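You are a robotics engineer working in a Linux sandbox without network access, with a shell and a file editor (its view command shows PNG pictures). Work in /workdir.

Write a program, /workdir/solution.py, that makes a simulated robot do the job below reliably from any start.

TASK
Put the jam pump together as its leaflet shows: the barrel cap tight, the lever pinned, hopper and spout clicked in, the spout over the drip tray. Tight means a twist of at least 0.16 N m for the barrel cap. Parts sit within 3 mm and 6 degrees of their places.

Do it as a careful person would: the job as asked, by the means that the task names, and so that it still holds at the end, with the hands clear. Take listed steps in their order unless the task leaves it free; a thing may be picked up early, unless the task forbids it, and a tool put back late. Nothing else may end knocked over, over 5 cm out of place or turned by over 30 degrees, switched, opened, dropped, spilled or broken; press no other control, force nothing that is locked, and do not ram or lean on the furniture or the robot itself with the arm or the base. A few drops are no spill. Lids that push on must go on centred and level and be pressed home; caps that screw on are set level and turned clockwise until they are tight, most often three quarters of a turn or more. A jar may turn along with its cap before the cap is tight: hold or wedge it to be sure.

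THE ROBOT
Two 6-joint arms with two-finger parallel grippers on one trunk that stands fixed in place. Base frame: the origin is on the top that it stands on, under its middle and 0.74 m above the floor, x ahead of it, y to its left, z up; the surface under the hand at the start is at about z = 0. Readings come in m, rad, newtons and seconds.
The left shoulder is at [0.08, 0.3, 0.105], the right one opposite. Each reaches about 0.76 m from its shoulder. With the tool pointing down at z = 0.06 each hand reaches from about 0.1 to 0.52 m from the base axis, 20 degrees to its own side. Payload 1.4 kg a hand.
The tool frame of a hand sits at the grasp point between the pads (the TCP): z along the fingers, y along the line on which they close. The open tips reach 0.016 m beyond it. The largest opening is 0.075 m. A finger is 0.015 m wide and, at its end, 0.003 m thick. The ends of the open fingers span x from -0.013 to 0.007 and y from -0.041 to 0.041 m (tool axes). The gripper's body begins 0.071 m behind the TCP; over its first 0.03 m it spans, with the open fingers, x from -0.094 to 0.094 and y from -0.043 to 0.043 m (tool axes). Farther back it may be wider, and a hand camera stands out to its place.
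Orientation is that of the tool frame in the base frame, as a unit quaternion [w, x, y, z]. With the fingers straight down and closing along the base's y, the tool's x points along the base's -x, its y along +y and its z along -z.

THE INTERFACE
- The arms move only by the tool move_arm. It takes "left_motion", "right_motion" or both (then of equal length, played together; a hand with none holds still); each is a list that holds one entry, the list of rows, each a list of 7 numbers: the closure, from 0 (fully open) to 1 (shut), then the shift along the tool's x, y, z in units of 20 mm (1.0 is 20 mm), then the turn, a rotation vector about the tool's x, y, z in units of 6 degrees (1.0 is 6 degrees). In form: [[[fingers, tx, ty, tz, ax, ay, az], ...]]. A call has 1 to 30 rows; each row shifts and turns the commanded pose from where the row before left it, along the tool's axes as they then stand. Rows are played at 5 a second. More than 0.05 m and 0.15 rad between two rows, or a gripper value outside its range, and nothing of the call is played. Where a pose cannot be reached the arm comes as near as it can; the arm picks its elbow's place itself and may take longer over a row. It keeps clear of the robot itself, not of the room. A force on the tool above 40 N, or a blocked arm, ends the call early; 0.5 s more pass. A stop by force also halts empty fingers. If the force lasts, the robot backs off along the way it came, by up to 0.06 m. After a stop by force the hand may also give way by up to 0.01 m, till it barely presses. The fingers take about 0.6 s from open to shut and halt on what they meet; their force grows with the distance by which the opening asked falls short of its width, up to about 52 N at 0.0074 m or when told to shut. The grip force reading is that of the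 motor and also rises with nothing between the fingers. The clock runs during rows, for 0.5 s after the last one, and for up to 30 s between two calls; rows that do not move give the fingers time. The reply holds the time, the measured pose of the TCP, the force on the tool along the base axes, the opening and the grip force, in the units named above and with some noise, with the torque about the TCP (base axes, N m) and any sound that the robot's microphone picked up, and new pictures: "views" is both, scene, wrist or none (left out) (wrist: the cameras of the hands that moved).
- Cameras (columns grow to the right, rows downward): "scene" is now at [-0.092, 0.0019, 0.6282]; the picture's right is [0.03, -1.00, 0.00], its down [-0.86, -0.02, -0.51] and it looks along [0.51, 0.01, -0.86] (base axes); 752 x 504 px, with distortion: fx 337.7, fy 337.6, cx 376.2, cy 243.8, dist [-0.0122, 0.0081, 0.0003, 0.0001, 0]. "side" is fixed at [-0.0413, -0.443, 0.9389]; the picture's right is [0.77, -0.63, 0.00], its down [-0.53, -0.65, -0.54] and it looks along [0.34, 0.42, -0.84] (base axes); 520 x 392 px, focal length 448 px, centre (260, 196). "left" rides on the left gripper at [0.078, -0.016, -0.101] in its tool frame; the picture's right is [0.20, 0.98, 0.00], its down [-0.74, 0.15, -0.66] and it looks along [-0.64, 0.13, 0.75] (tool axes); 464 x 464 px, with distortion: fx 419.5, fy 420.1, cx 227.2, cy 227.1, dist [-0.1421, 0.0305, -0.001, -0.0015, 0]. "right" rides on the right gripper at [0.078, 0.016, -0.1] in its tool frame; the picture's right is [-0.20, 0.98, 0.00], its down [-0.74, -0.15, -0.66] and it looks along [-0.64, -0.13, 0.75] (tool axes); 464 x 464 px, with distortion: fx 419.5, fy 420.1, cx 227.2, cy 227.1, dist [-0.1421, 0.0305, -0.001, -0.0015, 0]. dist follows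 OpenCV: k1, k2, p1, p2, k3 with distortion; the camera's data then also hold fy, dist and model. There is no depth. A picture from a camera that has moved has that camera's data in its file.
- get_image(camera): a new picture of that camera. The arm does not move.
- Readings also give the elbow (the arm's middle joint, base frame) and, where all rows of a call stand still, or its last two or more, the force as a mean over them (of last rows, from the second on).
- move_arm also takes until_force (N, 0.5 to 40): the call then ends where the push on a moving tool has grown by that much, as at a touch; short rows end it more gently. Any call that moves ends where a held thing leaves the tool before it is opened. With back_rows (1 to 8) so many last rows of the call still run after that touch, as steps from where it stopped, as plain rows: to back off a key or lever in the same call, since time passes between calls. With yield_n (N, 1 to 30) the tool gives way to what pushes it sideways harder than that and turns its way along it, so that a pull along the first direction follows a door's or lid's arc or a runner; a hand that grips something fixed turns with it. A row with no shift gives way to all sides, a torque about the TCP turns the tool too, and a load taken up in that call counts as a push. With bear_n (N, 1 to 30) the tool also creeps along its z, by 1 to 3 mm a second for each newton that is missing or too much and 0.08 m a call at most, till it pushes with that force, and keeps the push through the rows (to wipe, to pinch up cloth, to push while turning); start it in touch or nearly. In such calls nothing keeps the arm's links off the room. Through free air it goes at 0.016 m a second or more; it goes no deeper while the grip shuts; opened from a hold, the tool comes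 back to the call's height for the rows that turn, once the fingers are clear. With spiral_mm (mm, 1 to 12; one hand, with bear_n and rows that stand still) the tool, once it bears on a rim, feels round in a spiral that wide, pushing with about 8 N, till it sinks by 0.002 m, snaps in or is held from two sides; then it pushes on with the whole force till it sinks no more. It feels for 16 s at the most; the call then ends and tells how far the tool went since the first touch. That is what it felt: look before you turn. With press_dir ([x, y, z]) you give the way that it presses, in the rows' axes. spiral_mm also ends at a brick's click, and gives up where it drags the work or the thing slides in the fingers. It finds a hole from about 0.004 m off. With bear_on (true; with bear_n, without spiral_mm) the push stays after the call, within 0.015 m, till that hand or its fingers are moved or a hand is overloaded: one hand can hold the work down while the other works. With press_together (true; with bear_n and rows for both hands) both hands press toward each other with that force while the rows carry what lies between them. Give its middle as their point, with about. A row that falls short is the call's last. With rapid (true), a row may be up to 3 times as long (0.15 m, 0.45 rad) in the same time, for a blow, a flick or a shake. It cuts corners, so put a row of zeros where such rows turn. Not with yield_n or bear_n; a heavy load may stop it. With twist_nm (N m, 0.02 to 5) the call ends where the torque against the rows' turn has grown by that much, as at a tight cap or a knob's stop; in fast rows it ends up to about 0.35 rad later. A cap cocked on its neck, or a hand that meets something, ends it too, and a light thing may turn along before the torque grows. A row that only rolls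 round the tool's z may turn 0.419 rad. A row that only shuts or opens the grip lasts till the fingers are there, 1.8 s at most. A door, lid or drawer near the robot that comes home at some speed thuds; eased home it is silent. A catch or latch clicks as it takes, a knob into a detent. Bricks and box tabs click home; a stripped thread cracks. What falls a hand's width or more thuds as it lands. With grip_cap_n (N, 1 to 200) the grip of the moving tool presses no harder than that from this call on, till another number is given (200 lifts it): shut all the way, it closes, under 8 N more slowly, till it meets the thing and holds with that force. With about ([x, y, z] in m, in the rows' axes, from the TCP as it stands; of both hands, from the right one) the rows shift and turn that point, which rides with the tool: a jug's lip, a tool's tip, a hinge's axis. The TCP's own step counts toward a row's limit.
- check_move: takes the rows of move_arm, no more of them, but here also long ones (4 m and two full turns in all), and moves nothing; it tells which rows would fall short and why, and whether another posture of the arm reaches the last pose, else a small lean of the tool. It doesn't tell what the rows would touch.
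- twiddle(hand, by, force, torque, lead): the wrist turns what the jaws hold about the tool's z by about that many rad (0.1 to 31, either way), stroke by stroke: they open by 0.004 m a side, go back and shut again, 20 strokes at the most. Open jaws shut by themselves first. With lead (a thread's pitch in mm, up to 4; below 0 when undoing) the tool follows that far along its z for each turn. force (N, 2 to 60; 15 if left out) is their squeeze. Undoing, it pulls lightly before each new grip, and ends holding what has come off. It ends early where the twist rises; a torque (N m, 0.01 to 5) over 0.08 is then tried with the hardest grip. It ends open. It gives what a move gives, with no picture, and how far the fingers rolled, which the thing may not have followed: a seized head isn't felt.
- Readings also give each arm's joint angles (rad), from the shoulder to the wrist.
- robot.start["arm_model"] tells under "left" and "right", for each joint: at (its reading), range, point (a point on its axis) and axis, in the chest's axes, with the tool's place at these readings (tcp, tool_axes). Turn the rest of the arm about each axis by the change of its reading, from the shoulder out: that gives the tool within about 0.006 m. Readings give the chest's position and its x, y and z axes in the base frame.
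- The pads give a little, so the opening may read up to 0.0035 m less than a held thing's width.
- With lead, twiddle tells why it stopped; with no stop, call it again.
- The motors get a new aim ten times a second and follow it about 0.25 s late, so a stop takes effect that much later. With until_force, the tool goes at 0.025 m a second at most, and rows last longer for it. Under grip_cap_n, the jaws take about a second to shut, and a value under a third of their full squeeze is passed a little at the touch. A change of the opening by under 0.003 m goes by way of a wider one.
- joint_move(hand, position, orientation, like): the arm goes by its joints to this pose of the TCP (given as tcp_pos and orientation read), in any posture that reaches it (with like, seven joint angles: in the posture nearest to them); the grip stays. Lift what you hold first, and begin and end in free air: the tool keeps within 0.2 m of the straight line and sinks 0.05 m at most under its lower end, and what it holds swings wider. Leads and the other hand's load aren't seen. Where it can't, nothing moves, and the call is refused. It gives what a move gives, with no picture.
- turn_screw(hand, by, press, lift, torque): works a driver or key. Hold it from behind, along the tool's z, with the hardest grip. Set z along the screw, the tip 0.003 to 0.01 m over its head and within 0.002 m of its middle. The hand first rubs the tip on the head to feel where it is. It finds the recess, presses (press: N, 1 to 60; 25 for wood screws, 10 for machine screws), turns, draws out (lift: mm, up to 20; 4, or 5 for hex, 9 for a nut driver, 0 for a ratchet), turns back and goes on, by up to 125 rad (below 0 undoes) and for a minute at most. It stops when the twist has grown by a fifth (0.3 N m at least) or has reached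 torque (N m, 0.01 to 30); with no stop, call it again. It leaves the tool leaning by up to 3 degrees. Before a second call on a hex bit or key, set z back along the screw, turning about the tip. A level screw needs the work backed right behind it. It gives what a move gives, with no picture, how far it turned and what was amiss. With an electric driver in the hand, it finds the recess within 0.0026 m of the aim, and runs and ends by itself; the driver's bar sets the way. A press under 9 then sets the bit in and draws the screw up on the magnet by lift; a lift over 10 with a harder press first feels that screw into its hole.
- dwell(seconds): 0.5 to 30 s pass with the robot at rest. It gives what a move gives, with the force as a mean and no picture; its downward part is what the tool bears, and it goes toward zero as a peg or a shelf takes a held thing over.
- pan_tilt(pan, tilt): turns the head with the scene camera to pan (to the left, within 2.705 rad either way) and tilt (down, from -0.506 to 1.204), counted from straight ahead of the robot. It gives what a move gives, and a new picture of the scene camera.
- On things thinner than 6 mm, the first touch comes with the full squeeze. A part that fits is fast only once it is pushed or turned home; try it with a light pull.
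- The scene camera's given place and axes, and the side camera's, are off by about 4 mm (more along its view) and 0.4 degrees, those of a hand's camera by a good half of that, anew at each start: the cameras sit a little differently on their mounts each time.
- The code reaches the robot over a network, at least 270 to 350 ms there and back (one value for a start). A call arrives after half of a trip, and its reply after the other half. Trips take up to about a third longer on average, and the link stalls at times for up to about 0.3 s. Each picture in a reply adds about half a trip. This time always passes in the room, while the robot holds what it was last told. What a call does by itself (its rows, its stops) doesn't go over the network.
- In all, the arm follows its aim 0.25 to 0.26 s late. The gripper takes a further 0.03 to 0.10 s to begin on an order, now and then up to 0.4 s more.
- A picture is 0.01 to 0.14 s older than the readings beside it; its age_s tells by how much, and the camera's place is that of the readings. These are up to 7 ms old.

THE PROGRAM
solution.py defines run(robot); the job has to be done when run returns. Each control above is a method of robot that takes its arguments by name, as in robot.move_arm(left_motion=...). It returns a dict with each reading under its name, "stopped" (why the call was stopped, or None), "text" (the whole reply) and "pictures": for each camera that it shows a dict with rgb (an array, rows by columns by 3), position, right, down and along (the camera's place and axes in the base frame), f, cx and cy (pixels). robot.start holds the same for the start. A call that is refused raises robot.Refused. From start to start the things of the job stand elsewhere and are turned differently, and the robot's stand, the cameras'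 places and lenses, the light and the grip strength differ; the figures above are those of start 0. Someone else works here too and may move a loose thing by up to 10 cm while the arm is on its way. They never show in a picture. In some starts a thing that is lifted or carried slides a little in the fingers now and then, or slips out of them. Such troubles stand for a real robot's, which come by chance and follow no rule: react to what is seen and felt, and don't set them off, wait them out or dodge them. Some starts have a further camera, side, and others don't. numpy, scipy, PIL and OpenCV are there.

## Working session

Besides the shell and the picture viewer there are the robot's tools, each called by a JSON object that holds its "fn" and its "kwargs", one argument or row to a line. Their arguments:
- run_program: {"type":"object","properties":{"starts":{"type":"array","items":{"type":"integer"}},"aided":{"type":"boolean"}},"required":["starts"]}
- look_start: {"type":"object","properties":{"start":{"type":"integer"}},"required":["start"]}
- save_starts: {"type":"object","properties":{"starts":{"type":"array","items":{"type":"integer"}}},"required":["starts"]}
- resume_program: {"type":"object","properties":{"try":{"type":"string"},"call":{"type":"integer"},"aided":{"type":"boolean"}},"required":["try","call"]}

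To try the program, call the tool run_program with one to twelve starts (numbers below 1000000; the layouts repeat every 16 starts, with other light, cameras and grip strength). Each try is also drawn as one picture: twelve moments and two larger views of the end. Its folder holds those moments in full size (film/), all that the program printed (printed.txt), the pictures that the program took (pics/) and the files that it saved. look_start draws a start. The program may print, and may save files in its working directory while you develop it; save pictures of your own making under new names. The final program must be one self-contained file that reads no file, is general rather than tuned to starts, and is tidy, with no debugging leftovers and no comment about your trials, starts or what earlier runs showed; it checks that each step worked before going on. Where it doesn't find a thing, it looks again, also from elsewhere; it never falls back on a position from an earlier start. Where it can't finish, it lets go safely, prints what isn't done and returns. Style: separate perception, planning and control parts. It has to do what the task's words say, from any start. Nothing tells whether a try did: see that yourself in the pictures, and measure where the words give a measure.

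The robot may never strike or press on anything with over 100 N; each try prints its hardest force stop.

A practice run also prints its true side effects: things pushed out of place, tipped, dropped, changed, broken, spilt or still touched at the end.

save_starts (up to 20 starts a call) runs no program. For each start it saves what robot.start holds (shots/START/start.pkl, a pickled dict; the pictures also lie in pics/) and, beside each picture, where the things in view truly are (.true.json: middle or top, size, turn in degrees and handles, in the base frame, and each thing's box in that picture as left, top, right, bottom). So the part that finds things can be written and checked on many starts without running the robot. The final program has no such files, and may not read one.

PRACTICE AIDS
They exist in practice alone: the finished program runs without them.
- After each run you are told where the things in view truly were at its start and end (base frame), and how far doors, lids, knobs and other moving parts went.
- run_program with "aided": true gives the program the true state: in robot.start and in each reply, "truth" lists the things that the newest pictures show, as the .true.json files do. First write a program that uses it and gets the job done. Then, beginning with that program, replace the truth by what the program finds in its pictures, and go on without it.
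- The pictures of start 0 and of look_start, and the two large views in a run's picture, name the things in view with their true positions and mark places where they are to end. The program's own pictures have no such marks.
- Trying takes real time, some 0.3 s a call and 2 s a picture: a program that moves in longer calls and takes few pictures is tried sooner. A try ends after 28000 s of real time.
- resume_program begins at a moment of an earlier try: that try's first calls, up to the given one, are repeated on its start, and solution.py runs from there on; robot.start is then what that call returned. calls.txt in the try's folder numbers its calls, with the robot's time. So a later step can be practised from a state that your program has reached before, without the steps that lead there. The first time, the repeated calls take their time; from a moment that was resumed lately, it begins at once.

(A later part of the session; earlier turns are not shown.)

```bash
cd /workdir && cat src/60_job.py
```

```text
# ======================================================================================
# Control, part 2: taking, carrying and fitting parts
# ======================================================================================

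FEELING_FORCE, RESTING_FORCE = 2.5, 1.5
SEARCH = [(0.0, 0.0)] * 2 + [(radius * math.sin(2 * math.pi * k / count), radius * math.cos(2 * math.pi * k / count))
                             for radius, order in ((0.002, (0, 3, 1, 4, 2, 5)), (0.0038, range(8)))
                             for count in [len(order)] for k in order]
THREAD_PITCH, CAP_RELEASE = 0.002, 0.064
SEATED_TWIST, TIGHT_TWIST, TIGHTENING_TWIST, TIGHTENING_GRIP = 0.16, 0.28, 0.5, 45.0


class Gone(Trouble):
    """A part is not where it was believed to be."""

    def __init__(self, name):
        super().__init__(f"the {name} is not where it was")
        self.name = name


class Hands:
    """The moves that the job is made of, each guided and checked by the hand's camera."""

    def __init__(self, link, planner, tracker):
        self.link, self.arms, self.belief, self.planner, self.tracker = link, link.arms, link.belief, planner, tracker

    def route(self, hand, goal):
        arm, name = self.arms[hand], self.belief.held(hand)
        load = apply(self.belief.local(name), SHAPES[name].cloud) if name else None
        return PathFinder(self.planner.room(hand), arm.q, goal, arm.width, load, self.planner.random).find(arm.trail)

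    def travel(self, hand, goal):
        waypoints = self.route(hand, goal)
        if waypoints is None:
            raise Trouble(f"the {hand} arm finds no free way")
        self.arms[hand].follow(waypoints)

    def park(self, hand):
        if np.abs(self.arms[hand].q - PARKED).max() > 0.05:
            self.travel(hand, PARKED)

    def reach(self, hand, tool, alone=True):
        if alone:
            self.park(OTHER[hand])
        goal = self.arms[hand].model.joints(tool)
        if joint_margin(goal[None])[0] < 0.02:
            raise Trouble(f"the {hand} arm does not reach")
        self.travel(hand, goal)
        self.arms[hand].anchor()

    def _close_in(self, move, up):
        """Brings the open fingers round the part, down the direction up, looking at it again on the way."""
        arm, name, belief = self.arms[move.hand], move.step.name, self.belief
        if belief.parents[name] is None:
            belief.loosen(name, lying_spread(name, belief.where(name), 3, 3))
        height = STANDOFF
        for _ in range(6):
            picture, before = arm.look(), move.tool(belief.where(name))
            if not self.tracker.follow(picture, name) and height == STANDOFF and self.tracker.misses(picture, name):
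                raise Gone(name)
            self.tracker.follow_all(picture, (name,))
            if gap(before, move.tool(belief.where(name)))[0] < (0.006 if height == STANDOFF else 0.003):
                height = 0.02 if height == STANDOFF else 0.0
            arm.way_out = (STANDOFF - height) * up
            arm.settle(shifted(move.tool(belief.where(name)), height * up), tolerance=0.8 * MM + 0.06 * height)
            if not height:
                return
        raise Gone(name)

    def take(self, move):
        """Grasps a part on the table, on the pump or in the other hand, and finds how it sits in the fingers."""
        arm, step, belief = self.arms[move.hand], move.step, self.belief
        giver = OTHER[move.hand]
        if move.meeting is not None:
            self.reach(giver, move.meeting @ inv(belief.local(step.name)))
            self.look_at_load(giver)
            belief.loosen(step.name, slide_spread(belief.local(step.name), 2, 7) + spread(0.5, 2))
        up = step.approach(belief.where(step.name))
        arm.open(move.opening)
        self.reach(move.hand, shifted(move.tool(belief.where(step.name)), STANDOFF * up), alone=move.meeting is None)
        self._close_in(move, up)
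        offset = log6(inv(arm.tool) @ belief.where(step.name) @ move.turn @ move.grasp)
        if not arm.shut(step.squeeze, step.width):
            arm.open(move.opening)
            raise Gone(step.name)
        sits = exp6(offset * (1, 0, 1, 0, 1, 0)) @ inv(move.grasp)
        belief.put(step.name, move.hand, sits, slide_spread(sits, 1.0, 2.0) + spread(0.3, 1.0))
        if move.meeting is not None:
            arm.way_out, self.arms[giver].way_out = None, -STANDOFF * self.arms[giver].tool[:3, 2]
            self.arms[giver].open(self.arms[giver].width + 0.014)
            self.arms[giver].withdraw()
        elif not step.has_entered(belief):
            arm.way_out = STANDOFF * EZ
        if not self.finishes_in_place(step):
            arm.withdraw()
        self.look_at_load(move.hand)

    def finishes_in_place(self, step):
        """A part that is in its opening stays there, unless its catch has to be set anew."""
        return step.has_entered(self.belief) and not step.clicks

    def look_at_load(self, hand):
        """Takes a picture and finds the held part in it, allowing for a slide in the fingers."""
        picture = self.arms[hand].look()
        self.tracker.follow_held(picture, self.belief.held(hand))
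        return picture

    def push(self, hand, goal, point, way, inside, most):
        """Feeds a point of the tool toward where goal puts it, till it clicks or is stuck; gently till it is inside."""
        arm, force, resting, clicks = self.arms[hand], 0.0, RESTING_FORCE, STEP[self.belief.held(hand)].clicks
        short = (apply(goal, point) - apply(arm.tool, point)) @ way
        if clicks:
            self.link.catch = None
        for _ in range(60):
            stride = 0.008 if 0.012 < short < inside else 0.003
            reached = arm.bear(shifted(goal, (stride - short) * way), point, force * way)
            before, short = short, (apply(goal, point) - apply(reached, point)) @ way
            limit = most if short < inside else FEELING_FORCE
            if clicks and self.link.catch == "shut":
                arm.bear(reached, point, resting * way)
                if self.link.catch == "shut":
                    return
                resting += RESTING_FORCE
                continue
            if short < -0.008 or (before - short < 0.25 * stride and force >= limit):
                break
            if before - short < 0.25 * stride:
                force = min(limit, max(force + FEELING_FORCE, 1.4 * force))
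        arm.relax()

    def let_go(self, hand, step, parent, away):
        """Opens the fingers as far as there is room, and draws the hand back; the part now hangs on parent."""
        arm = self.arms[hand]
        tool, stays = arm.tool, inv(self.belief.where(parent)) @ self.belief.where(step.name)
        arm.way_out = away
        arm.open(max(self.planner.rater(hand, step).widest(tool, away), arm.width + 0.003))
        self.belief.put(step.name, parent, stays, spread(1.5, 2))
        arm.settle(tool, tolerance=MM)
        arm.withdraw()

    def leave_on_pump(self, hand, step):
        way = self.belief.where("base")[:3, :3] @ step.way
        self.let_go(hand, step, "base", -(step.hollow + step.entry + 0.02) * way)

    def lay_down(self, hand, step, rest):
        """Sets the held part on the table."""
        arm, name, belief = self.arms[hand], step.name, self.belief
        _, turns = self.planner.rater(hand, step).picks(rest, step.loose, grasp=inv(belief.local(name)))
        rest = rest @ turns[0]
        self.reach(hand, shifted(rest @ inv(belief.local(name)), STANDOFF * EZ))
        self.look_at_load(hand)
        goal, arm.way_out = rest @ inv(belief.local(name)), STANDOFF * EZ
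        arm.settle(shifted(goal, 0.006 * EZ), tolerance=1.5 * MM)
        self.push(hand, goal, np.zeros(3), -EZ, 0.0, FEELING_FORCE)
        self.let_go(hand, step, None, STANDOFF * EZ)
        frame = flat_pose(*belief.where(name)[:2, 3], yaw_of(belief.where(name))) if tilt_of(rest) < 0.5 else rest
        belief.put(name, None, frame, lying_spread(name, frame, 3, 4))
        self.tracker.follow(arm.look(), name)

    def lower(self, hand):
        """Sets the held part down on whatever lies under it."""
        arm = self.arms[hand]
        with contextlib.suppress(Trouble):
            self.push(hand, shifted(arm.tool, -arm.tool[2, 3] * EZ), np.zeros(3), -EZ, 1.0, FEELING_FORCE)
        self.let_go(hand, STEP[self.belief.held(hand)], None, STANDOFF * EZ)

    def insert(self, hand, step):
        """Brings the held part to its place on the pump and feeds it in, feeling round for the opening if need be.

        Returns how far it stays short of its goal.
        """
        arm, belief, base = self.arms[hand], self.belief, self.belief.where("base")
        in_place, across = self.finishes_in_place(step), np.array([EX, np.cross(step.way, EX)])
        if in_place:
            place = min(step.goal @ step.goal_turns, key=lambda frame: gap(base @ frame, belief.where(step.name))[1])
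        else:
            place = step.goal @ self.planner.rater(hand, step).places(base, inv(belief.local(step.name)))[1][0]

        def aim(offset=(0, 0)):
            frame, sits = belief.where("base"), belief.local(step.name)
            return frame @ shifted(place, offset @ across) @ inv(sits), apply(sits, step.tip), frame[:3, :3] @ step.way

        def line_up(offset, clear, looks):
            for _ in range(looks):
                picture = self.look_at_load(hand)
                self.tracker.follow(picture, "base")
                self.tracker.follow_all(picture, ("base", step.name))
                goal, point, way = aim(offset)
                miss = arm.miss(shifted(goal, -clear * way), point, way)
                arm.settle(shifted(goal, -clear * way), point, way)
                if miss < 0.8 * MM:
                    return

        goal, _, way = aim()
        if not in_place:
            self.reach(hand, shifted(goal, -(step.entry + 0.03) * way))
        clear, jams, arm.way_out = step.entry, 0, -(step.entry + 0.01) * way
        for tries, offset in enumerate(SEARCH):
            if tries or not in_place:
                line_up(offset, clear, 3 if tries < 2 else 1)
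            goal, point, way = aim(offset)
            if not step.push:
                arm.glide(goal)
                return 0.0
            self.push(hand, goal, point, way, step.inside, step.push)
            if step.clicks and self.link.catch == "shut":
                return 0.0
            self.look_at_load(hand)
            goal, point, way = aim()
            short = (apply(goal, point) - apply(arm.tool, point)) @ way
            if short < step.entered:
                return short
            jams += short < step.inside
            clear = step.entry if short < step.inside else min(step.entry, short + 0.005)
            arm.glide(shifted(arm.tool, (short - clear) * way))
            if jams > 3:
                break
        raise Trouble(f"the {step.name} does not go in")

    def seat_lever(self, hand, step):
        """Lowers the lever into the fork a little short of its place, and slides it back against the stop."""
        arm, back = self.arms[hand], self.belief.where("base")[:3, 0]
        short = self.insert(hand, dataclasses.replace(step, goal=shifted(step.goal, -LEVER_SHORT * EX)))
        hinge = self.belief.local(step.name)[:3, 3]
        self.push(hand, shifted(arm.tool, LEVER_SHORT * back), hinge, back, 0.0, FEELING_FORCE)
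        return short

    def screw_on(self, hand, step):
        """Turns the cap clockwise, stroke by stroke, till it is tight."""
        arm, belief, rater = self.arms[hand], self.belief, self.planner.rater(hand, step)
        sits, base = belief.local(step.name), belief.where("base")
        point, height = sits[:3, 3], (inv(base) @ arm.tool @ sits)[2, 3]

        def arc(stride):
            """Tool poses round the cap's axis, from where the hand is to as far as it gets."""
            cap = base @ flat_pose(*step.goal[:2, 3], yaw_of(inv(base) @ arm.tool @ sits), max(height, step.home[2, 3]))
            tools = np.array([cap @ turn(EZ, k * stride) @ inv(sits) for k in range(int(2.6 / abs(stride)))])
            ratings = np.r_[1.0, rater.rate(tools[1:, None], CAP_RELEASE), 0.0]
            return tools[:1 + np.flatnonzero(ratings[:np.argmin(ratings > 0)] > 0.2)[-1]]

        def regrip(force, most):
            arm.relax()
            arm.open(CAP_RELEASE)
            arm.sweep(arc(7 * DEG)[:most], point, np.zeros(3))
            arm.settle(arc(DEG)[0], tolerance=MM)
            if not arm.shut(force, step.width):
                raise Trouble("the fingers lost the cap")

        def bears_twist():
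            """Twists with a hard grip; the cap is tight if the twist builds up instead of turning it on."""
            regrip(TIGHTENING_GRIP, 7)
            borne = 0
            for _ in range(16):
                arm.bear(arc(DEG)[0], point, -2 * EZ, -TIGHTENING_TWIST * EZ)
                borne += arm.twist > TIGHT_TWIST
                if borne == 3:
                    return True
            return False

        arm.lag.unload()
        for _ in range(20):
            tools = arc(-4 * DEG)
            for first in range(0, len(tools), 12):
                stop = arm.sweep(tools[first:first + 12], point, -3 * EZ, twist_nm=0.35)
                height -= THREAD_PITCH * len(tools[first:first + 12]) * 4 / 360
                if stop or arm.twist > SEATED_TWIST:
                    if bears_twist():
                        return arm.relax()
                    break
            regrip(step.squeeze, None)
        raise Trouble("the cap does not get tight")

    def fit(self, hand, step):
        """Puts the held part on the pump and makes it fast; returns whether it felt and sounded so."""
        short = self.seat_lever(hand, step) if step.name == "lever" else self.insert(hand, step)
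        home = self.link.catch == "shut" if step.clicks else short < 0.004
        if not home and not step.has_entered(self.belief):
            raise Trouble(f"the {step.name} sticks on its way in")
        if home and step.name == "cap":
            self.screw_on(hand, step)
        self.leave_on_pump(hand, step)
        return home and self.link.catch != "open"

    def put_aside(self, move):
        if move.step.name == "spout" and move.carries:
            goal = inv(self.belief.where("base")) @ move.rest
            self.insert(move.hand, dataclasses.replace(STEP["spout"], goal=goal, push=FEELING_FORCE))
            self.leave_on_pump(move.hand, STEP["spout"])
        else:
            self.lay_down(move.hand, move.step, move.rest)


# ======================================================================================
# Control, part 3: moving the cameras to find things and to check them
# ======================================================================================

HEAD_VIEWS = ((0.0, 0.95), (0.6, 1.1), (-0.6, 1.1))  # pan from the pump's bearing, and tilt
FIRST_RISE = np.array([-0.03, 0.0, 0.15])


class Scout:
    """Aims the head and the hands' cameras."""
< truncated lines 303-340 >
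...)
        return picture

    def _camera(self, hand, q):
        return self.belief.arm(hand).tool(q) @ self.belief.local(hand + " camera")

    def _wary(self):
        return self.planner.wary_of(self.finder.missing, self.finder.upset)

    def wake(self):
        """Finds how the hands' cameras sit, and takes the hands up and out of the head's view."""
        for hand, arm in self.arms.items():
            self._open(hand)
            self.lenses[hand] = arm.look()
            self.tracker.follow_fingers(copy.copy(self.lenses[hand]), hand)
            arm.way_out = FIRST_RISE
            arm.withdraw()

    def survey(self):
        """Finds the pump and the parts, gauges both arms on the pump, and notes what else is in the way."""
        self._park()
        pictures = (self._head_picture(pan, tilt) for tilt in (0.95, 0.7, 1.15) for pan in (0, 0.5, -0.5))
        if "base" not in self.belief.parents and not any(map(self.finder.find_base, pictures)):
            raise Trouble("the pump's base is nowhere to be seen")
        overviews = []
        for picture in self._head_pictures():
            for name in ("base", "leaflet"):
                self.tracker.follow(picture, name, least_points=60)
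            self.finder.scan(picture)
            overviews.append(picture)
        for hand in HANDS:
            self._gauge(hand)
        self._look_closer(14)
        for picture in overviews:
            self.belief.nominal["head"] = picture.frame
            self.planner.clutter += self.finder.search(picture).clutter()
        return True

    def _gauge(self, hand, count=6):
        """Looks at the pump's base from the postures that tell most about the arm's errors."""
        middle, scale = apply(self.belief.where("base"), (0.02, 0, 0.06)), np.linalg.inv(spread(0.6, 0.2))
        with self._wary():
            views = self.planner.views(hand, middle, 0.2, 0.33)
            views = (views if len(views) > 20 else self.planner.views(hand, middle, 0.3, 0.55))[:80]
            for _ in range(min(count, len(views))):
                spreads = [self.belief.expect(hand + " camera", "base", {hand: q})[1] for q in views]
                travel = np.abs(views - self.arms[hand].q).max(1)
                gains = np.linalg.slogdet(np.eye(6) + scale @ spreads)[1] - 0.3 * travel
                views = views[np.argsort(gains)[::-1]]
                self._look(hand, views)
                views = views[1:]

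    def _look_closer(self, most):
        """Takes a hand's camera to wherever a missing part is likeliest, till all are found."""
        for _ in range(most):
            if not self.finder.missing:
                return
            with self._wary():
                focus, (points, chances), options = self.finder.focus(), self.finder.targets(), []
                near = np.linalg.norm(points - focus, axis=1) < 0.2
                for hand, farthest in itertools.product(HANDS, (0.3, CLOSE)):
                    for q in self.planner.views(hand, focus, farthest - 0.12, farthest, 0.6)[:20]:
                        clarity = self.finder.clarity(self.lenses[hand], self._camera(hand, q), points[near])
                        options.append((clarity @ chances[near], hand, q))
                options.sort(key=lambda option: -option[0])
                picture = options and self._look(options[0][1], [q for _, hand, q in options if hand == options[0][1]])
            if picture:
                self.finder.scan(picture)
            self.finder.give_up_on(focus)

    def glance(self):
        """Checks that the loose parts still lie where they did."""
        self.finder.check(next(self._head_pictures()))

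    def search(self):
        """Looks for the missing parts, first with the head and then from close by."""
        self._park()
        for picture in self._head_pictures():
            self.finder.check(picture)
            self.finder.scan(picture)
        lost = self.finder.missing
        self._look_closer(10)
        self.finder.has_new_loss = False
        for name in lost:
            if name in self.belief.parents and self.finder.may_lean(name, self.planner.clutter):
                self._study(STEP[name])

    def _study(self, step):
        """Finds the height and the tilt of a loose part from several sides."""
        lying = self.belief.where(step.name)
        level = adjoint(pose(np.mean(SHAPES[step.name].bounds, 0), lying[:3, :3].T))
        self.belief.loosen(step.name, level @ spread(5, np.array([9, 9, 3])) @ level.T)
        with self._wary():
            list(self._views_of(dataclasses.replace(step, goal=inv(self.belief.where("base")) @ lying, sinks=0), None))

    def _views_of(self, step, hand):
        """Pictures of a part's place on the pump: from where the given hand is, and then from several sides."""
        if hand:
            picture = self.arms[hand].look()
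            self.tracker.follow(picture, "base")
            yield picture
        points, taken = apply(self.belief.where("base") @ step.home, SHAPES[step.name].cloud), []
        target = points.mean(0)
        options = [(each, q, self._camera(each, q)) for each in HANDS
                   for q in self.planner.views(each, target, 0.15, 0.3, 1.05 if step.name == "ball" else 0.45)[:40]]

        def worth(option):
            eye = option[2][:3, 3]
            shown = self.finder.clarity(self.lenses[option[0]], option[2], points, step.name, -MM).mean()
            slant, novelty = self._slant(step, eye), sum(np.linalg.norm(eye - other) for other in taken)
            return shown + novelty + 0.2 * (option[0] == hand) - 2 * np.linalg.norm(eye - target) \
                + (0.5 * slant if step.name == "ball" else -3 * max(0.0, slant - 0.72))

        for _ in range(min(3, len(options))):
            options.sort(key=worth, reverse=True)
            picture = self._look(options[0][0], [q for each, q, _ in options if each == options[0][0]])
            taken.append(options.pop(0)[2][:3, 3])
            if picture:
                yield picture

    def _slant(self, step, eye):
        """How nearly, from 0 to 1, an eye looks along the way on which a part goes in."""
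        middle = np.mean(SHAPES[step.name].bounds, 0)
        return abs(unit(apply(inv(self.belief.where("base") @ step.home), eye) - middle) @ step.way)

    def _seating(self, picture, step, slack):
        """By how much a picture speaks for a part's being home rather than short of it; None if it shows neither."""
        poses, scores = self.tracker.fits_on_pump(picture, step.name, *step.seatings())
        colours = self.finder.colour_shares(picture, step.name, self.belief.where("base") @ poses)
        scores -= 0.5 * np.maximum(0.7 - colours, 0)
        if scores.max() < LEAST_SUPPORT:
            return None
        self.belief.put(step.name, "base", poses[scores.argmax()], spread(1.2, 1.5))
        if self._slant(step, self.belief.where(picture.camera)[:3, 3]) > 0.9:
            return 0.0
        at_home = np.array([step.is_home(placed, slack) for placed in poses])
        too_deep = np.array([step.misfit(placed)[0] + step.sinks < -0.002 for placed in poses])
        return scores[at_home].max(initial=CHANCE_SUPPORT) - scores[~at_home & ~too_deep].max(initial=CHANCE_SUPPORT)

    def inspect(self, step, hand=None, slack=1.0):
        """Whether a part sits at its place on the pump; None if it does not show there."""
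        belief, margins, is_askew = self.belief, [], False
        if step.name == "ball":
            belief.put(step.name, "base", step.home, spread(0.5, 0.01))
            return any(map(self.finder.shows_ball, self._views_of(step, hand))) or None
        for picture in self._views_of(step, hand):
            margin = self._seating(picture, step, slack)
            if margin is not None:
                margins.append(margin)
                if not -0.15 < sum(margins) < 0.05:
                    break
            elif not margins:
                belief.loosen(step.name, spread(3.0, 4.0))
                is_askew |= bool(self.tracker.follow(picture, step.name, least_points=40, least_support=0.7))
        return sum(margins) > -0.04 if margins else False if is_askew else None


# ======================================================================================
# The job
# ======================================================================================

MOST_TROUBLES, MOST_MOVES = 8, 18


class Job:
    """Works through the leaflet, and starts a step afresh whenever something goes wrong."""

    def __init__(self, robot):
        self.belief = Belief()
        self.link, self.planner, tracker = Link(robot, self.belief), Planner(self.belief), Tracker(self.belief)
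        self.hands, self.finder = Hands(self.link, self.planner, tracker), Finder(self.belief, tracker)
        self.scout, self.to_do = Scout(self.hands, self.finder), list(STEPS)
        self.fittings = 0           # how often the present part has seemed to go home
        self.pinching = None        # the hand that has picked up a toppled part
        self.grasp_failed = False   # whether there was trouble since the last grasp

    def run(self):
        try:
            self.scout.wake()
            self._persist(self.scout.survey)
            while self.to_do:
                self.fittings = 0
                self._persist(functools.partial(self._advance, self.to_do[0]))
                self.to_do.pop(0)
            print("The jam pump is put together.")
        except Trouble as trouble:
            print(f"Stopped, because {trouble}. Not done: {', '.join(step.name for step in self.to_do)}.")
        self._finish()

    def _persist(self, action):
        """Repeats an action till it reports success."""
        troubles = 0
        for _ in range(MOST_MOVES):
            try:
                self._recover()
                if action():
                    return
            except Trouble as trouble:
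                troubles, self.grasp_failed = troubles + 1, True
                if troubles > MOST_TROUBLES:
                    raise
                print(f"Trying again: {trouble}.")
                if isinstance(trouble, Gone) and self.belief.parents.get(trouble.name) not in HANDS:
                    self.finder.lose(trouble.name)
        raise Trouble("it takes too many moves")

    def _recover(self):
        """Frees the hands from wherever a trouble has left them; an empty hand goes first."""
        for hand in sorted(HANDS, key=lambda each: self.belief.held(each) is not None):
            arm, name = self.link.arms[hand], self.belief.held(hand)
            if name and STEP[name].has_entered(self.belief):
                self.hands.leave_on_pump(hand, STEP[name])
            elif name and not arm.grips:
                arm.open(arm.width + 0.006)
                self.finder.lose(name)
            elif arm.grips and not name:
                arm.open(arm.width + 0.014)
            if arm.way_out is not None:
                arm.relax()
                arm.withdraw()

    def _next_move(self, step):
        """A held part goes on to the pump, unless that has failed with this grasp; a pinched one changes hands."""
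        name = next(filter(None, map(self.belief.held, HANDS)), None)
        if name is None:
            return self.planner.next_move(step)
        onward = functools.partial(self.planner.next_move, step)
        aside = functools.partial(self.planner.put_aside, STEP[name], self.belief.where(step.name)[:3, 3])
        across = functools.partial(self.planner.hand_over, STEP[name])
        down = functools.partial(self.planner.set_down, STEP[name])
        if self.belief.parents[name] == self.pinching:
            plans = [down, across] if self.grasp_failed else [across, down]
        elif name != step.name:
            plans = [aside, across, down]
        else:
            plans = [aside, onward, across, down] if self.grasp_failed else [onward, across, down]
        return next((move for move in (plan() for plan in plans) if move.rating > 0), Move(STEP[name]))

    def _advance(self, step):
        """Makes one move toward a step; returns whether the step is then done."""
        self.scout.glance()
        if self.finder.has_new_loss or step.name in self.finder.missing:
            self.scout.search()
        if step.name in self.finder.missing and self._turns_up_in_place(step):
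            return True
        move = self._next_move(step)
        if move.rating <= 0:
            if self.belief.parents[move.step.name] is None:
                self.finder.lose(move.step.name)
            raise Trouble(f"there is no way to move the {move.step.name}")
        if self.belief.parents[move.step.name] != move.hand:
            self._take(move)
        if move.rest is not None:
            self.hands.put_aside(move)
            if not move.carries:
                self.finder.lose(move.step.name)
        return move.carries and move.rest is None and self._fit(move.hand, step)

    def _take(self, move):
        """Grasps a part; the grasp counts as failed till it has worked."""
        if move.meeting is None:
            self.pinching = None if move.carries else move.hand
        self.planner.failures[move.hand].append(move.tool(self.belief.where(move.step.name)))
        self.hands.take(move)
        self.planner.failures[move.hand].pop()
        self.grasp_failed = False

    def _turns_up_in_place(self, step):
        """Looks on the pump for a part that is not on the table; returns whether there is no more to do for it."""
        self.belief.put(step.name, "base", step.home, spread(3, 4))
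        sits = self.scout.inspect(step)
        if sits is None and (not self.fittings or self.link.catch == "open"):
            self.belief.forget(step.name)
            raise Gone(step.name)
        if sits is None:
            print(f"The {step.name} went home by feel and lies nowhere else, but the cameras do not show it.")
        return sits is None or (sits and (self.fittings > 0 or not step.push))

    def _fit(self, hand, step):
        fast = self.hands.fit(hand, step)
        self.fittings += fast
        sits = self.scout.inspect(step, hand, 1.4 ** max(self.fittings - 1, 0))
        if sits is None:
            raise Gone(step.name)
        if not (sits and fast):
            raise Trouble(f"the {step.name} is not home")
        return True

    def _finish(self):
        """Puts down what is still held and takes the hands away."""
        for hand, last_try in itertools.product(HANDS, (False, True)):
            with contextlib.suppress(Trouble):
                self._recover()
                name = self.belief.held(hand)
                move = name and self.planner.set_down(STEP[name])
                if move and move.rating > 0 and not last_try:
                    self.hands.put_aside(move)
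                elif move:
                    self.hands.lower(hand)
                self.hands.park(hand)


def run(robot):
    Job(robot).run()
```

```bash
cd /workdir && cat src/42_steps.py
```

```text
# ======================================================================================
# Planning, part 2: the leaflet's steps, and the grasps that serve for them
# ======================================================================================

DOWN = np.diag([-1.0, 1.0, -1.0])
PITCHES = np.arange(-20, 46, 5) * DEG
STANDOFF = 0.045


def turns_about(axis, point=(0, 0, 0), count=24):
    middle = pose(np.array(point) * MM)
    return np.array([middle @ turn(axis, 2 * math.pi * k / count) @ inv(middle) for k in range(count)])


ROUND, HALF_TURN, FIXED = turns_about(EZ), turns_about(EZ, count=2), turns_about(EZ, count=1)
ANY_WAY = np.array([spin @ pose(8 * MM * EZ) @ turn(EY, 20 * DEG - pitch) @ pose(-8 * MM * EZ)
                    for spin in ROUND for pitch in PITCHES])


def grasps(point, floor, azimuths=(0,), pitches=PITCHES, worth=(1.0, 1.0)):
    """Tool poses in a part's frame, with their worth for carrying and for fitting it.

    The fingers point at point and end at the height floor.
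    """
    out = []
    for azimuth, pitch in itertools.product(azimuths, pitches):
        axes = rot(EZ * azimuth * DEG) @ rot(-EY * pitch) @ DOWN
        height = floor + 16 * math.cos(pitch) + 7 * abs(math.sin(pitch))
        out.append((pose((point + axes[:, 2] * (height - point[2]) / axes[2, 2]) * MM, axes), worth))
    return out


def seat(place, height):
    return pose(np.array([*place, height]) * MM)


@dataclasses.dataclass
class Step:
    """How one part is held and where it goes; lengths in m, forces in N."""
    name: str
    goal: np.ndarray           # its pose in the base's frame
    entry: float               # how far before the goal it is still free of the pump
    inside: float              # how far before the goal it has surely found its opening
    grasps: list
    width: float               # its width between the pads
    turns: np.ndarray          # the turns that leave it as it lies
    goal_turns: np.ndarray     # the turns that it may have at the goal
    squeeze: float = 20.0
    push: float = 4.0
    spare: float = 0.024       # how much wider than the part the fingers come down
    way: tuple = (0, 0, -1)    # the direction in which it goes in
    tip: tuple = (0, 0, 0)     # the point of it that meets the pump
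    hollow: float = 0.0        # how far the fingers follow it into an opening
    sinks: float = 0.0         # how far beyond the goal it ends, by its weight or on its thread
    sticks: float = 0.006      # how far short of home it may stay when it is let go
    play: float = 0.0          # how far it may end turned about its way, in degrees
    perches: tuple = ()        # poses, from its home, in which it may rest on a rim instead
    clicks: bool = False
    from_above: bool = False   # whether the fingers come straight down however it lies, not along its axis

    @property
    def loose(self):
        return self.width + (0.004 if self.hollow else 0.009)

    @property
    def wide(self):
        return min(self.width + self.spare, FULL_OPENING)

    @property
    def entered(self):
        """How far before the goal it may be let go."""
        return min(self.inside, 0.012)

    @property
    def home(self):
        return shifted(self.goal, self.sinks * np.array(self.way))

    def approach(self, lying):
        return EZ if self.from_above else lying[:3, 2]

    def misfit(self, placed):
        """How far a pose in the base's frame is short of the goal, beside the way to it, and turned from it."""
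        way, off = np.array(self.way), apply(placed, self.tip) - apply(self.goal, self.tip)
        if len(self.goal_turns) > 2:
            angle = math.acos(np.clip(way @ placed[:3, :3] @ way, -1, 1))
        else:
            angle = min(gap(self.goal @ spin, placed)[1] for spin in self.goal_turns)
        return -off @ way, np.linalg.norm(off - (off @ way) * way), angle

    def is_home(self, placed, slack):
        short, beside, angle = self.misfit(placed)
        middle = np.mean(SHAPES[self.name].bounds, 0)
        swung = abs(apply(inv(self.goal) @ placed, middle)[1]) if self.name == "lever" else 0.0
        return max(math.hypot(short + self.sinks, beside) / 0.003, swung / 0.002, angle / (5 * DEG)) < slack

    def seatings(self):
        """Poses at home and on the way there that the part may have been left in, and the covariance round each."""
        way, tip = np.array(self.way, float), pose(self.tip)
        spins = [tip @ turn(way, angle * DEG) @ inv(tip) for angle in {-self.play, 0, self.play}]
        places = [shifted(self.home @ spin, -short * MM * way) for short in range(0, round(self.sticks / MM) + 1, 3)
                  for spin in spins] + [self.home @ perch for perch in self.perches]
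        covariance = spread(0.6 + bool(self.sticks) * np.abs(way), 1.2 + 0.5 * self.play * np.abs(way))
        return np.array(places), adjoint(tip) @ covariance @ adjoint(tip).T

    def has_entered(self, belief):
        """Whether the part is so far in that it may be let go."""
        short, beside, angle = self.misfit(inv(belief.where("base")) @ belief.where(self.name))
        return -self.sinks - 0.01 < short < self.entered and beside < 0.005 and angle < 20 * DEG


TRAY_GRASPS = grasps((0, 47.6, 11), 5, (0, 180), worth=(1.0, 0.4)) + grasps((25.6, 0, 11), 5, (90, -90))
TRAY_PERCHES = [pose(np.array([3.5 * x, 2.7 * y, 3.0]) * MM, rot(np.array([3.6 * y, -6.9 * x, 0]) * DEG))
                for x, y in ((1, 0), (-1, 0), (0, 1), (0, -1))]
LEVER_GRASPS = [grasp for x, worth in ((-55, 1.0), (-85, 0.7), (-30, 0.7), (-118, 0.45))
                for grasp in grasps((x, 0, 10), 3, (0, 180), worth=(worth, worth))]
PIN_GRASPS = grasps((0, -13, 9.5), 2.5, (90,)) + grasps((0, -13, 9.5), 2.5, (-90,), worth=(1.0, 0.7))
LEVER_SHORT = 0.004            # the lever comes down this far before the fork's rear stop
STEPS = [
    Step("tray", seat(TRAY_BAY, 11), 0.012, 0.003, TRAY_GRASPS, 0.0012, HALF_TURN, HALF_TURN, spare=0.016,
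         perches=TRAY_PERCHES),
    Step("ball", seat(NECK, 84), 0.016, 0.0, grasps((0, 0, 8), 2.2, pitches=[20 * DEG]), 0.016, ANY_WAY, ANY_WAY,
         squeeze=10, push=0, hollow=0.009, sinks=0.024, from_above=True),
    Step("cage", seat(NECK, 78), 0.019, 0.009, grasps((0, 0, 24), 16), 0.0118, ROUND, ROUND, hollow=0.005, sticks=0),
    Step("piston", seat(BARREL, 60), 0.057, 0.046, grasps((0, 0, 70), 59), 0.0099, ROUND, ROUND, squeeze=30, push=8,
         sticks=0),
    Step("cap", seat(BARREL, 105), 0.028, 0.0035, grasps((0, 0, 10), 3, pitches=PITCHES[7:13]), 0.0494, ROUND, ROUND,
         squeeze=16, sinks=0.006),
    Step("lever", seat(HINGE, 140), 0.030, 0.015, LEVER_GRASPS, 0.0117, FIXED, FIXED, squeeze=45,
         tip=(-0.01, 0, 0), sticks=0, play=3),
    Step("pin", seat((HINGE[0], -65.8), HINGE_HEIGHT - 9.5), 0.038, 0.028, PIN_GRASPS, 0.0205,
         FIXED, turns_about(EY, (0, 0, 9.5), 36), squeeze=35, push=16, way=(0, 1, 0), tip=(0, 0.03, 0.0095),
         sticks=0.021, play=20),
    Step("spout", seat(SOCKET, 62), 0.0175, 0.0063, grasps((0, 0, 30), 19, (0, 15, -15, 180, 165, -165)), 0.0218,
         FIXED, FIXED, squeeze=50, push=15, play=8, clicks=True),
    Step("hopper", seat(NECK, 78), 0.020, 0.009, grasps((0, 45, 96), 86, (0, 180)), 0.0042, ROUND, ROUND,
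         squeeze=52, push=15, spare=0.014, clicks=True),
    Step("lid", seat(NECK, 175), 0.0115, 0.003, grasps((0, 0, 28), 17), 0.0214, ROUND, ROUND, squeeze=30, push=10),
]
STEP = {step.name: step for step in STEPS}
SPOUT_RESTS = [STEP["spout"].goal @ turn(EZ, angle * DEG)
               for angle in (-30, 30, -50, 50, -70, 70, -90, -105, 140, 160, 180)]

# Where a part can be pinched however it lies: the point, the part's axis there, whether the pads close along that
# axis rather than across it, and the width.
PINCHES = {"tray": [((0, y, 12), EX, True, 0.0518) for y in (-30, 0, 30)],
           "cage": [((0, 0, 2), EZ, False, 0.0348), ((0, 0, 22), EZ, False, 0.0118)],
           "piston": [((0, 0, 8), EZ, False, 0.0258)] + [((0, 0, z), EZ, False, 0.0099) for z in (30, 68)],
           "cap": [((0, 0, 8), EZ, False, 0.0494)],
           "lever": [((x, 0, 9), EZ, True, 0.0177) for x in (-5, -25, -75)]
           + [((x, 0, 9), EX, False, 0.0176) for x in (-115, -140)] + [((-5, 0, 9), EY, True, 0.0117)],
           "pin": [((0, 24, 9.5), EY, False, 0.0078), ((0, -11, 9.5), EY, False, 0.0205)],
           "spout": [((0, 0, 4), EZ, False, 0.0141), ((-40, 0, 32), EX, False, 0.0069), ((0, 0, 24), EZ, False, 0.022)],
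           "hopper": [((0, 0, z), EZ, False, 0.0536) for z in (3, 8)]}


def pinch_steps(step, lying):
    """For each place at which the part can be pinched from above, the step with such grasps."""
    for point, axis, along, width in PINCHES.get(step.name, ()):
        point, axis = apply(lying, np.array(point) * MM) / MM, lying[:3, :3] @ axis
        heading = math.atan2(axis[1], axis[0]) / DEG
        azimuths = heading + np.arange(0, 360, 30 if abs(axis[2]) > 0.9 else 180) + 90 * along
        pinch = dataclasses.replace(step, width=width, spare=0.02, squeeze=35, hollow=0, turns=FIXED, from_above=True)
        fingers = arm_spheres("left", np.tile(np.eye(4), (7, 1, 1)), pinch.wide)[:FINGERS_END]
        tools = [inv(lying) @ tool for tool, _ in grasps(point, max(2.0, point[2] - 11), azimuths, PITCHES[::2])]
        gaps = [(SHAPES[step.name].distance(apply(tool, fingers)) - SPHERE_RADII[:FINGERS_END]).min() for tool in tools]
        pinch.grasps = [(tool, (1, 1)) for tool, room in zip(tools, gaps) if room > 0.004]
        if pinch.grasps and not (along and abs(axis[2]) > 0.4):
            yield pinch
```

```bash
cd /workdir && cat src/44_planner.py
```

```text
# ======================================================================================
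# Planning, part 3: choosing hands, grasps, resting places and views
# ======================================================================================

def lines(tools, direction, distances):
    """Poses (tools, distances, 4, 4) that lie so far along a direction from each tool pose."""
    out = np.repeat(tools[:, None], len(distances), 1)
    out[..., :3, 3] += np.outer(distances, direction)
    return out


def leaned(tools, lean, opening):
    """The tool poses tipped sideways about the fingertips, and raised so that the lower tip is as high as before."""
    out = tools.copy()
    for tool, result in zip(tools, out) if lean else ():
        tips = pose(apply(tool, 0.011 * EZ))
        result[:] = tips @ turn(unit(np.cross(tool[:3, 1], EZ)), lean) @ inv(tips) @ tool
        result[2, 3] += max(0.0, opening / 2 * abs(math.sin(lean)) - MM)
    return out


def together(first, second):
    """The rating of two moves that both have to work."""
    worse = np.minimum(first, second)
    return worse + 0.08 * np.where(worse > 0, np.maximum(first, second), 0)


@dataclasses.dataclass
class Move:
    """One hand takes a part, unless it holds it already, and carries it to the pump or to a resting place."""
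    step: Step
    rating: float = -9.0
    hand: str = None
    turn: np.ndarray = None     # the turn of the part's frame in which the grasp is given
    grasp: np.ndarray = None
    opening: float = 0.0
    lean: float = 0.0
    rest: np.ndarray = None
    meeting: np.ndarray = None  # where the other hand holds the part out
    carries: bool = True

    def tool(self, lying):
        return leaned((lying @ self.turn @ self.grasp)[None], self.lean, self.opening)[0]


class GraspRater:
    """Rates ways of taking and placing a part with one hand; a rating above 0 is feasible, above 1 easy."""

    LEAST = np.array([0.0005, 0.006, 0.014])
    AMPLE = np.array([0.008, 0.026, 0.035])

    def __init__(self, room, step, failures=()):
        self.room, self.step, self.failures = room, step, failures

    def rate(self, line, opening):
        q = self.room.model.joints(line)
        rating = np.full(len(line), -9.0)
        margin = (joint_margin(q).min(1) - 0.06) / 0.3
        tips = line[:, 0, 2, 3] + 0.016 * line[:, 0, 2, 2] - opening / 2 * np.abs(line[:, 0, 2, 1])
        able = (margin > 0) & (tips > 0)
        if able.any():
            gaps = self.room.clearances(q[able].reshape(-1, 6), opening, skip=(self.step.name,), low=True)
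            gaps = gaps.reshape(able.sum(), -1, 3).min(1)
            shares = np.minimum(np.c_[(gaps - self.LEAST) / (self.AMPLE - self.LEAST), margin[able]], 1)
            ease = shares.mean(1) - 0.15 * np.abs(q[able, 0, 4:]).sum(1) - 0.5 * np.abs(line[able, 0, 2, 2] + 0.92)
            rating[able] = shares.min(1) * (1 + 0.5 * np.maximum(ease, 0))
        return rating

    def widest(self, tool, away):
        """The widest opening with which the hand can let go at a pose and draw away."""
        line = lines(tool[None], away, (0, 0.3, 0.6))
        openings = () if self.step.hollow else np.linspace(self.step.wide, self.step.loose, 3, endpoint=False)
        return next((opening for opening in openings if self.rate(line, opening)[0] > 0.3), self.step.loose)

    def _best(self, frame, turns, grasp, purpose, rate):
        """For each of the part's grasps, or for the given one, its best rating over the part's turns, and that turn."""
        tools, worths = map(np.array, zip(*(self.step.grasps if grasp is None else [(grasp, (1, 1))])))
        ratings = rate((frame @ turns[None] @ tools[:, None]).reshape(-1, 4, 4)).reshape(len(tools), -1)
        return np.minimum(ratings.max(1), ratings.max(1) * worths[:, purpose]), turns[ratings.argmax(1)]

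    def picks(self, lying, opening, lean=0.0, grasp=None):
        """Grasps of a part that lies so; one that has failed there more than once counts for less."""
        def rate(tools):
            line = lines(leaned(tools, lean, opening), self.step.approach(lying), (0, 0.015, 0.03, STANDOFF))
            failed = sum((np.linalg.norm(tools[:, :3, 3] - tool[:3, 3], axis=1) < 0.012)
                         & (np.abs(tools[:, :3, 1] @ tool[:3, 1]) > 0.9) for tool in self.failures)
            return self.rate(line, opening) * 0.4 ** np.maximum(failed - 1, 0)

        return self._best(lying, self.step.turns, grasp, 0, rate)

    def places(self, base, grasp=None):
        step = self.step
        back = step.hollow + np.array([0, 0.3, 0.6, 1.0]) * (step.entry + 0.03)
        return self._best(base @ step.goal, step.goal_turns, grasp, 1, lambda tools: self.rate(
            lines(tools, -base[:3, :3] @ step.way, back), step.loose))


def hand_gaps(holder, holder_opening, tools, opening):
    """The room between a hand that holds a part and another at each of these poses, on their ways in and out."""
    def room(shape, shape_poses, spheres_opening, sphere_poses):
        centres = arm_spheres("left", np.tile(np.eye(4), (7, 1, 1)), spheres_opening)[:HAND_END]
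        relative = np.linalg.inv(shape_poses) @ sphere_poses
        points = centres @ relative[..., :3, :3].swapaxes(-1, -2) + relative[..., None, :3, 3]
        gaps = shape.distance(points.reshape(-1, 3)).reshape(len(tools), -1, HAND_END) - SPHERE_RADII[:HAND_END]
        return (gaps - 0.008 * (np.arange(HAND_END) >= FINGERS_END)).min((1, 2))

    takers = lines(tools, EZ, (0, 0.02, STANDOFF, 0))
    holders = np.array([holder, holder, holder, holder @ pose(-0.025 * EZ)])
    return np.minimum(room(gripper_shape(holder_opening), holders, opening, takers),
                      room(gripper_shape(opening), takers, holder_opening, holders))


class Planner:
    """Decides on the next move toward a step, from what is believed about the room."""

    def __init__(self, belief):
        self.belief, self.clutter, self.doubts, self.random = belief, [], [], np.random.default_rng(0)
        self.failures = {hand: [] for hand in HANDS}  # the tool poses at which a part could not be taken

    def room(self, hand, without=(), other_posture=None):
        room = Room(self.belief, hand, self.clutter, self.doubts, other_posture)
        for name in without:
            room.bodies.pop(name, None)
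        return room

    @contextlib.contextmanager
    def wary_of(self, missing, upset):
        """Keeps the arms out of wherever the missing parts may be: on the table and, after a mishap, on the pump."""
        heights = {name: np.ptp(SHAPES[name].bounds, axis=0)[2] / MM for name in missing}
        if missing:
            self.doubts.append((Shape(), pose()))
            self.doubts[-1][0].box(-2000, 2000, -2000, 2000, -500, max(heights.values()))
        for name in set(upset).intersection(missing):
            on_deck, base = Shape(), self.belief.where("base")
            on_deck.box(-98, 98, -98, 98, 0, DECK_HEIGHT + heights[name])
            self.doubts += [(on_deck, base), (SHAPES[name], base @ STEP[name].home)]
        try:
            yield
        finally:
            self.doubts = []

    def rater(self, hand, step, without=()):
        return GraspRater(self.room(hand, without, PARKED), step, self.failures[hand])

    def _places(self, step):
        return {hand: self.rater(hand, step, (step.name,)).places(self.belief.where("base"))[0] for hand in HANDS}

    def _takes(self, step, without=()):
        """Rows of each grasp's rating and turn, with hand, opening and lean; awkward ones only where needed."""
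        holder, count = self.belief.parents[step.name], len(step.grasps)
        if holder in HANDS:
            return [(np.r_[np.full(count - 1, -9.0), 1.5], np.tile(np.eye(4), (count, 1, 1)), holder, 0.0, 0.0)]
        lying, out, narrow = self.belief.where(step.name), [], step.width + 0.014
        for opening, lean, worth in ((step.wide, 0, 1.0), (narrow, 0, 0.8), (narrow, 9, 0.7), (narrow, -9, 0.7)):
            if not out or max(row[0].max() for row in out) < worth:
                for hand in HANDS:
                    ratings, turns = self.rater(hand, step, without).picks(lying, opening, lean * DEG)
                    out.append((np.minimum(ratings, worth * ratings), turns, hand, opening, lean * DEG))
        return sorted(out, key=lambda row: -row[0].max())

    @staticmethod
    def _choose(step, takes, onward, rest=None):
        """The best of the takes, given for each hand how well each grasp serves afterwards."""
        best = Move(step)
        for ratings, turns, hand, opening, lean in takes:
            ratings = together(ratings, onward[hand])
            k = ratings.argmax()
            if ratings[k] > best.rating:
                best = Move(step, ratings[k], hand, turns[k], step.grasps[k][0], opening, lean, rest)
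        return best

    def _spots(self, step, hand, away_from=None, lies=np.eye(4), yaws=None):
        """Poses in which a part may lie on free spots of the table, the roomiest and handiest first."""
        room, cloud = self.room(hand, (step.name, "other arm", "other hand")), apply(lies, SHAPES[step.name].cloud)
        spots = np.array([(x, y, 0.012) for x in np.arange(0.13, 0.48, 0.02) for y in np.arange(-0.56, 0.57, 0.02)])
        free = room.distance(spots) - min(0.04, np.ptp(cloud[:, :2], axis=0).min() / 2)
        reach = np.array([np.linalg.norm(spots - arm_root(h), axis=1) for h in (hand, OTHER[hand])])
        score = np.minimum(free, 0.06) - 0.3 * np.abs(reach[0] - 0.32) - 0.1 * np.abs(reach[1] - 0.32)
        if away_from is not None:
            score -= np.linalg.norm(spots - away_from, axis=1) < 0.2
        middle = pose(-(cloud.min(0) + cloud.max(0)) / 2 * (1, 1, 0))
        for _ in range(8):
            x, y, _ = spot = spots[score.argmax()]
            score[np.linalg.norm(spots - spot, axis=1) < 0.06] = -9
            for yaw in np.arange(1 if len(step.turns) > 2 else 12 // len(step.turns)) if yaws is None else yaws:
                frame = flat_pose(x, y, yaw * math.pi / 6) @ middle
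                if room.distance(apply(frame, cloud)).min() > 0.022:
                    yield frame @ lies

    def resting_places(self, step, hand, away_from=None):
        """Where a part can wait for another grasp; the top-heavy spout rests in its socket."""
        if step.name == "spout":
            return self.belief.where("base") @ np.array(SPOUT_RESTS)
        return self._spots(step, hand, away_from)

    def _by_way_of_rest(self, step, takes, away_from=None):
        """The best move to a resting place from which the part can go to the pump, if need be by a second one."""
        raters, best, rests = [self.rater(hand, step, (step.name,)) for hand in HANDS], Move(step), []
        places = np.array(list(self._places(step).values()))

        def option(rest, there, onward):
            move = self._choose(step, takes, dict(zip(HANDS, there)), rest)
            move.rating = float(together(move.rating, onward))
            return max(best, move, key=lambda choice: choice.rating)

        for rest in self.resting_places(step, takes[0][2], away_from):
            there = np.array([rater.picks(rest, step.wide)[0] for rater in raters])
            rests.append((rest, there, together(there, places).max()))
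            best = option(*rests[-1])
            if best.rating > min(takes[0][0].max(), 1.2) + 0.1:
                break
        for rest, there, _ in rests if best.rating < 0.15 else ():
            best = option(rest, there, 0.5 * max(min(together(there, then).max(), onward) for _, then, onward in rests))
        return best

    def _onward(self, step, hand):
        """How well each grasp serves to bring the part to the pump, or else to a resting place."""
        rater = self.rater(hand, step, (step.name,))
        resting = [rater.picks(rest, step.loose)[0] for rest in itertools.islice(self.resting_places(step, hand), 12)]
        return np.max([rater.places(self.belief.where("base"))[0], *0.3 * np.array(resting)], 0)

    def _handover(self, step, giver, hold, width, onward):
        """The best way for the other hand to take over a part that the giver holds with the grasp hold."""
        taker, giver_model = OTHER[giver], self.belief.arm(giver)
        takes = [(spin, grasp, rating) for spin in step.turns[::2] for (grasp, _), rating in zip(step.grasps, onward)]
        turns, grasps_, onward = map(np.array, zip(*takes))
        ratings = np.minimum(onward, (hand_gaps(hold, width + 0.012, turns @ grasps_, step.wide) - 0.002) / 0.012)
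        kept = np.argsort(-ratings * self.random.uniform(0.7, 1, len(ratings)))[:30]
        middles = self.random.uniform((0.16, -0.16, 0.16), (0.42, 0.16, 0.36), (6000, 3))
        tools = np.tile(np.eye(4), (len(middles), 1, 1))
        tools[:, :3, :3], tools[:, :3, 3] = Rotation.random(len(middles), self.random).as_matrix(), middles
        q = giver_model.joints(tools)
        fine = (joint_margin(q) > 0.25) & (joint_margin(giver_model.joints(tools @ pose(-STANDOFF * EZ))) > 0.15)
        fine[fine] = (self.room(giver, (step.name,), PARKED).clearances(q[fine], width) > (0.07, 0.04, 0.03)).all(1)
        meetings, q = tools[fine] @ inv(hold), q[fine]
        margins = joint_margin(self.belief.arm(taker).joints(meetings[:, None] @ (turns @ grasps_)[kept]))
        promise = np.minimum(margins / 0.4, ratings[kept]) + 0.2 * np.minimum(margins, 0.6) - meetings[:, None, 2, 3]
        best = Move(step)
        for m in np.argsort(-promise.max(1))[:25]:
            k = kept[promise[m].argmax()]
            rater = GraspRater(self.room(taker, (step.name, "other hand"), q[m]), step)
            line = lines((meetings[m] @ turns[k] @ grasps_[k])[None], meetings[m][:3, 2], (0, STANDOFF / 2, STANDOFF))
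            rating = float(together(rater.rate(line, step.wide)[0], ratings[k])) - 0.3 * meetings[m][2, 3]
            if rating > best.rating:
                best = Move(step, rating, taker, turns[k], grasps_[k], step.wide, meeting=meetings[m], carries=False)
        return best

    def _pinch(self, step):
        """The best pinch of a part from which the other hand can take it over, or else it can be laid elsewhere."""
        options, best = [], Move(step)
        for pinch in pinch_steps(step, self.belief.where(step.name)):
            for ratings, turns, hand, opening, lean in self._takes(pinch)[:3]:
                options += [Move(pinch, ratings[k], hand, turns[k], pinch.grasps[k][0], opening, lean, carries=False)
                            for k in np.argsort(-ratings)[:2] if ratings[k] > 0]
        onward = {hand: self._onward(step, OTHER[hand]) for hand in {move.hand for move in options}}
        for move in sorted(options, key=lambda option: -option.rating)[:14]:
            if move.rating > best.rating + 0.2:
                across = self._handover(step, move.hand, move.grasp, move.step.width, onward[move.hand])
                move.rating = max(min(move.rating, across.rating), 0.1 * move.rating)
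                best = max(best, move, key=lambda choice: choice.rating)
        return best

    def _as_held(self, step):
        """The step with the present grasp as the last of its grasps, if a hand holds the part."""
        if self.belief.parents[step.name] not in HANDS:
            return step
        return dataclasses.replace(step, grasps=step.grasps + [(inv(self.belief.local(step.name)), (1, 1))])

    def _reach(self, step, without=()):
        """How well the part can be picked up: with its usual grasps if it stands, else in any way."""
        lying = self.belief.where(step.name)
        pinches = pinch_steps(step, lying) if tilt_of(lying) > 25 * DEG else ()
        return max(self._takes(each, without)[0][0].max() for each in (step, *pinches))

    def _clearing(self, step):
        """A move that takes away a neighbour which keeps the fingers from the part, or None."""
        reach, here = self._reach(step), self.belief.where(step.name)[:3, 3]
        for other in self.belief.things() if reach < 0.25 else ():
            if other in STEP and other not in (step.name, "spout") and self.belief.parents[other] is None \
                    and np.linalg.norm(self.belief.where(other)[:3, 3] - here) < 0.2 \
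                    and self._reach(step, (other,)) > max(reach, 0) + 0.25:
                aside = self.put_aside(STEP[other], here)
                if aside.rating > 0.2:
                    return aside
        return None

    def put_aside(self, step, away_from=None):
        step = self._as_held(step)
        return self._by_way_of_rest(step, self._takes(step), away_from)

    def hand_over(self, step):
        giver = self.belief.parents[step.name]
        return self._handover(step, giver, inv(self.belief.local(step.name)), self.belief.openings[giver],
                              self._onward(step, OTHER[giver]))

    def set_down(self, step):
        """A move that lays the held part on the table in whichever way its grasp allows."""
        hand, hold, best = self.belief.parents[step.name], inv(self.belief.local(step.name)), Move(step)
        held = dataclasses.replace(step, width=self.belief.openings[hand], hollow=0, turns=FIXED, from_above=True)
        rater = self.rater(hand, held, (step.name,))
        lies = min([pose(), *TOPPLED[step.name]], key=lambda frame: (frame @ hold)[2, 2] + abs((frame @ hold)[2, 1]))
        for rest in self._spots(step, hand, None, lies, self.random.permutation(12)):
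            rating = rater.picks(rest, held.wide, grasp=hold)[0][0]
            if rating > best.rating:
                best = Move(held, rating, hand, rest=rest, carries=False)
            if rating > 0.9:
                break
        return best

    def next_move(self, step):
        """The part goes straight to the pump if it can, else by way of a rest, or what blocks it is moved."""
        is_loose = self.belief.parents[step.name] is None
        clearing = is_loose and self._clearing(step)
        if clearing:
            return clearing
        held = self._as_held(step)
        takes = self._takes(held)
        best = self._choose(held, takes, self._places(held))
        if best.rating < 0.45 and takes[0][0].max() > 0:
            resting = self._by_way_of_rest(held, takes)
            best = resting if resting.rating > best.rating + 0.25 or best.rating <= 0 else best
        if best.rating < 0.1 and is_loose:
            best = max(best, self._pinch(step), key=lambda choice: choice.rating)
        return best

    def views(self, hand, target, nearest, farthest, lowest=0.3):
        """Free postures in which the hand's camera looks at a point from such a distance and at least so steeply."""
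        room, cameras = self.room(hand, other_posture=PARKED), []
        heading = math.atan2(*(target - arm_root(hand))[1::-1])
        for distance, elevation, side, roll, nod in self.random.uniform(
                (nearest, lowest, -1.8, -1.2, 0.0), (farthest, 1.5, 1.8, 1.2, 0.25), (1500, 5)):
            axes = rot(EZ * (heading + side)) @ rot(EY * (elevation + math.pi / 2))
            cameras.append(pose(target - distance * axes[:, 2], axes @ rot(EZ * (math.pi / 2 + roll)) @ rot(-EX * nod)))
        q = room.model.joints(np.array(cameras) @ inv(self.belief.local(hand + " camera")))
        q = q[joint_margin(q) > 0.12]
        if not len(q):
            return q
        clear = (room.clearances(q, FULL_OPENING) > (0.035, 0.04, 0.022)).all(1)
        return q[clear & (room.doubt_gaps(q, FULL_OPENING) > 0.035).all(1)]
```

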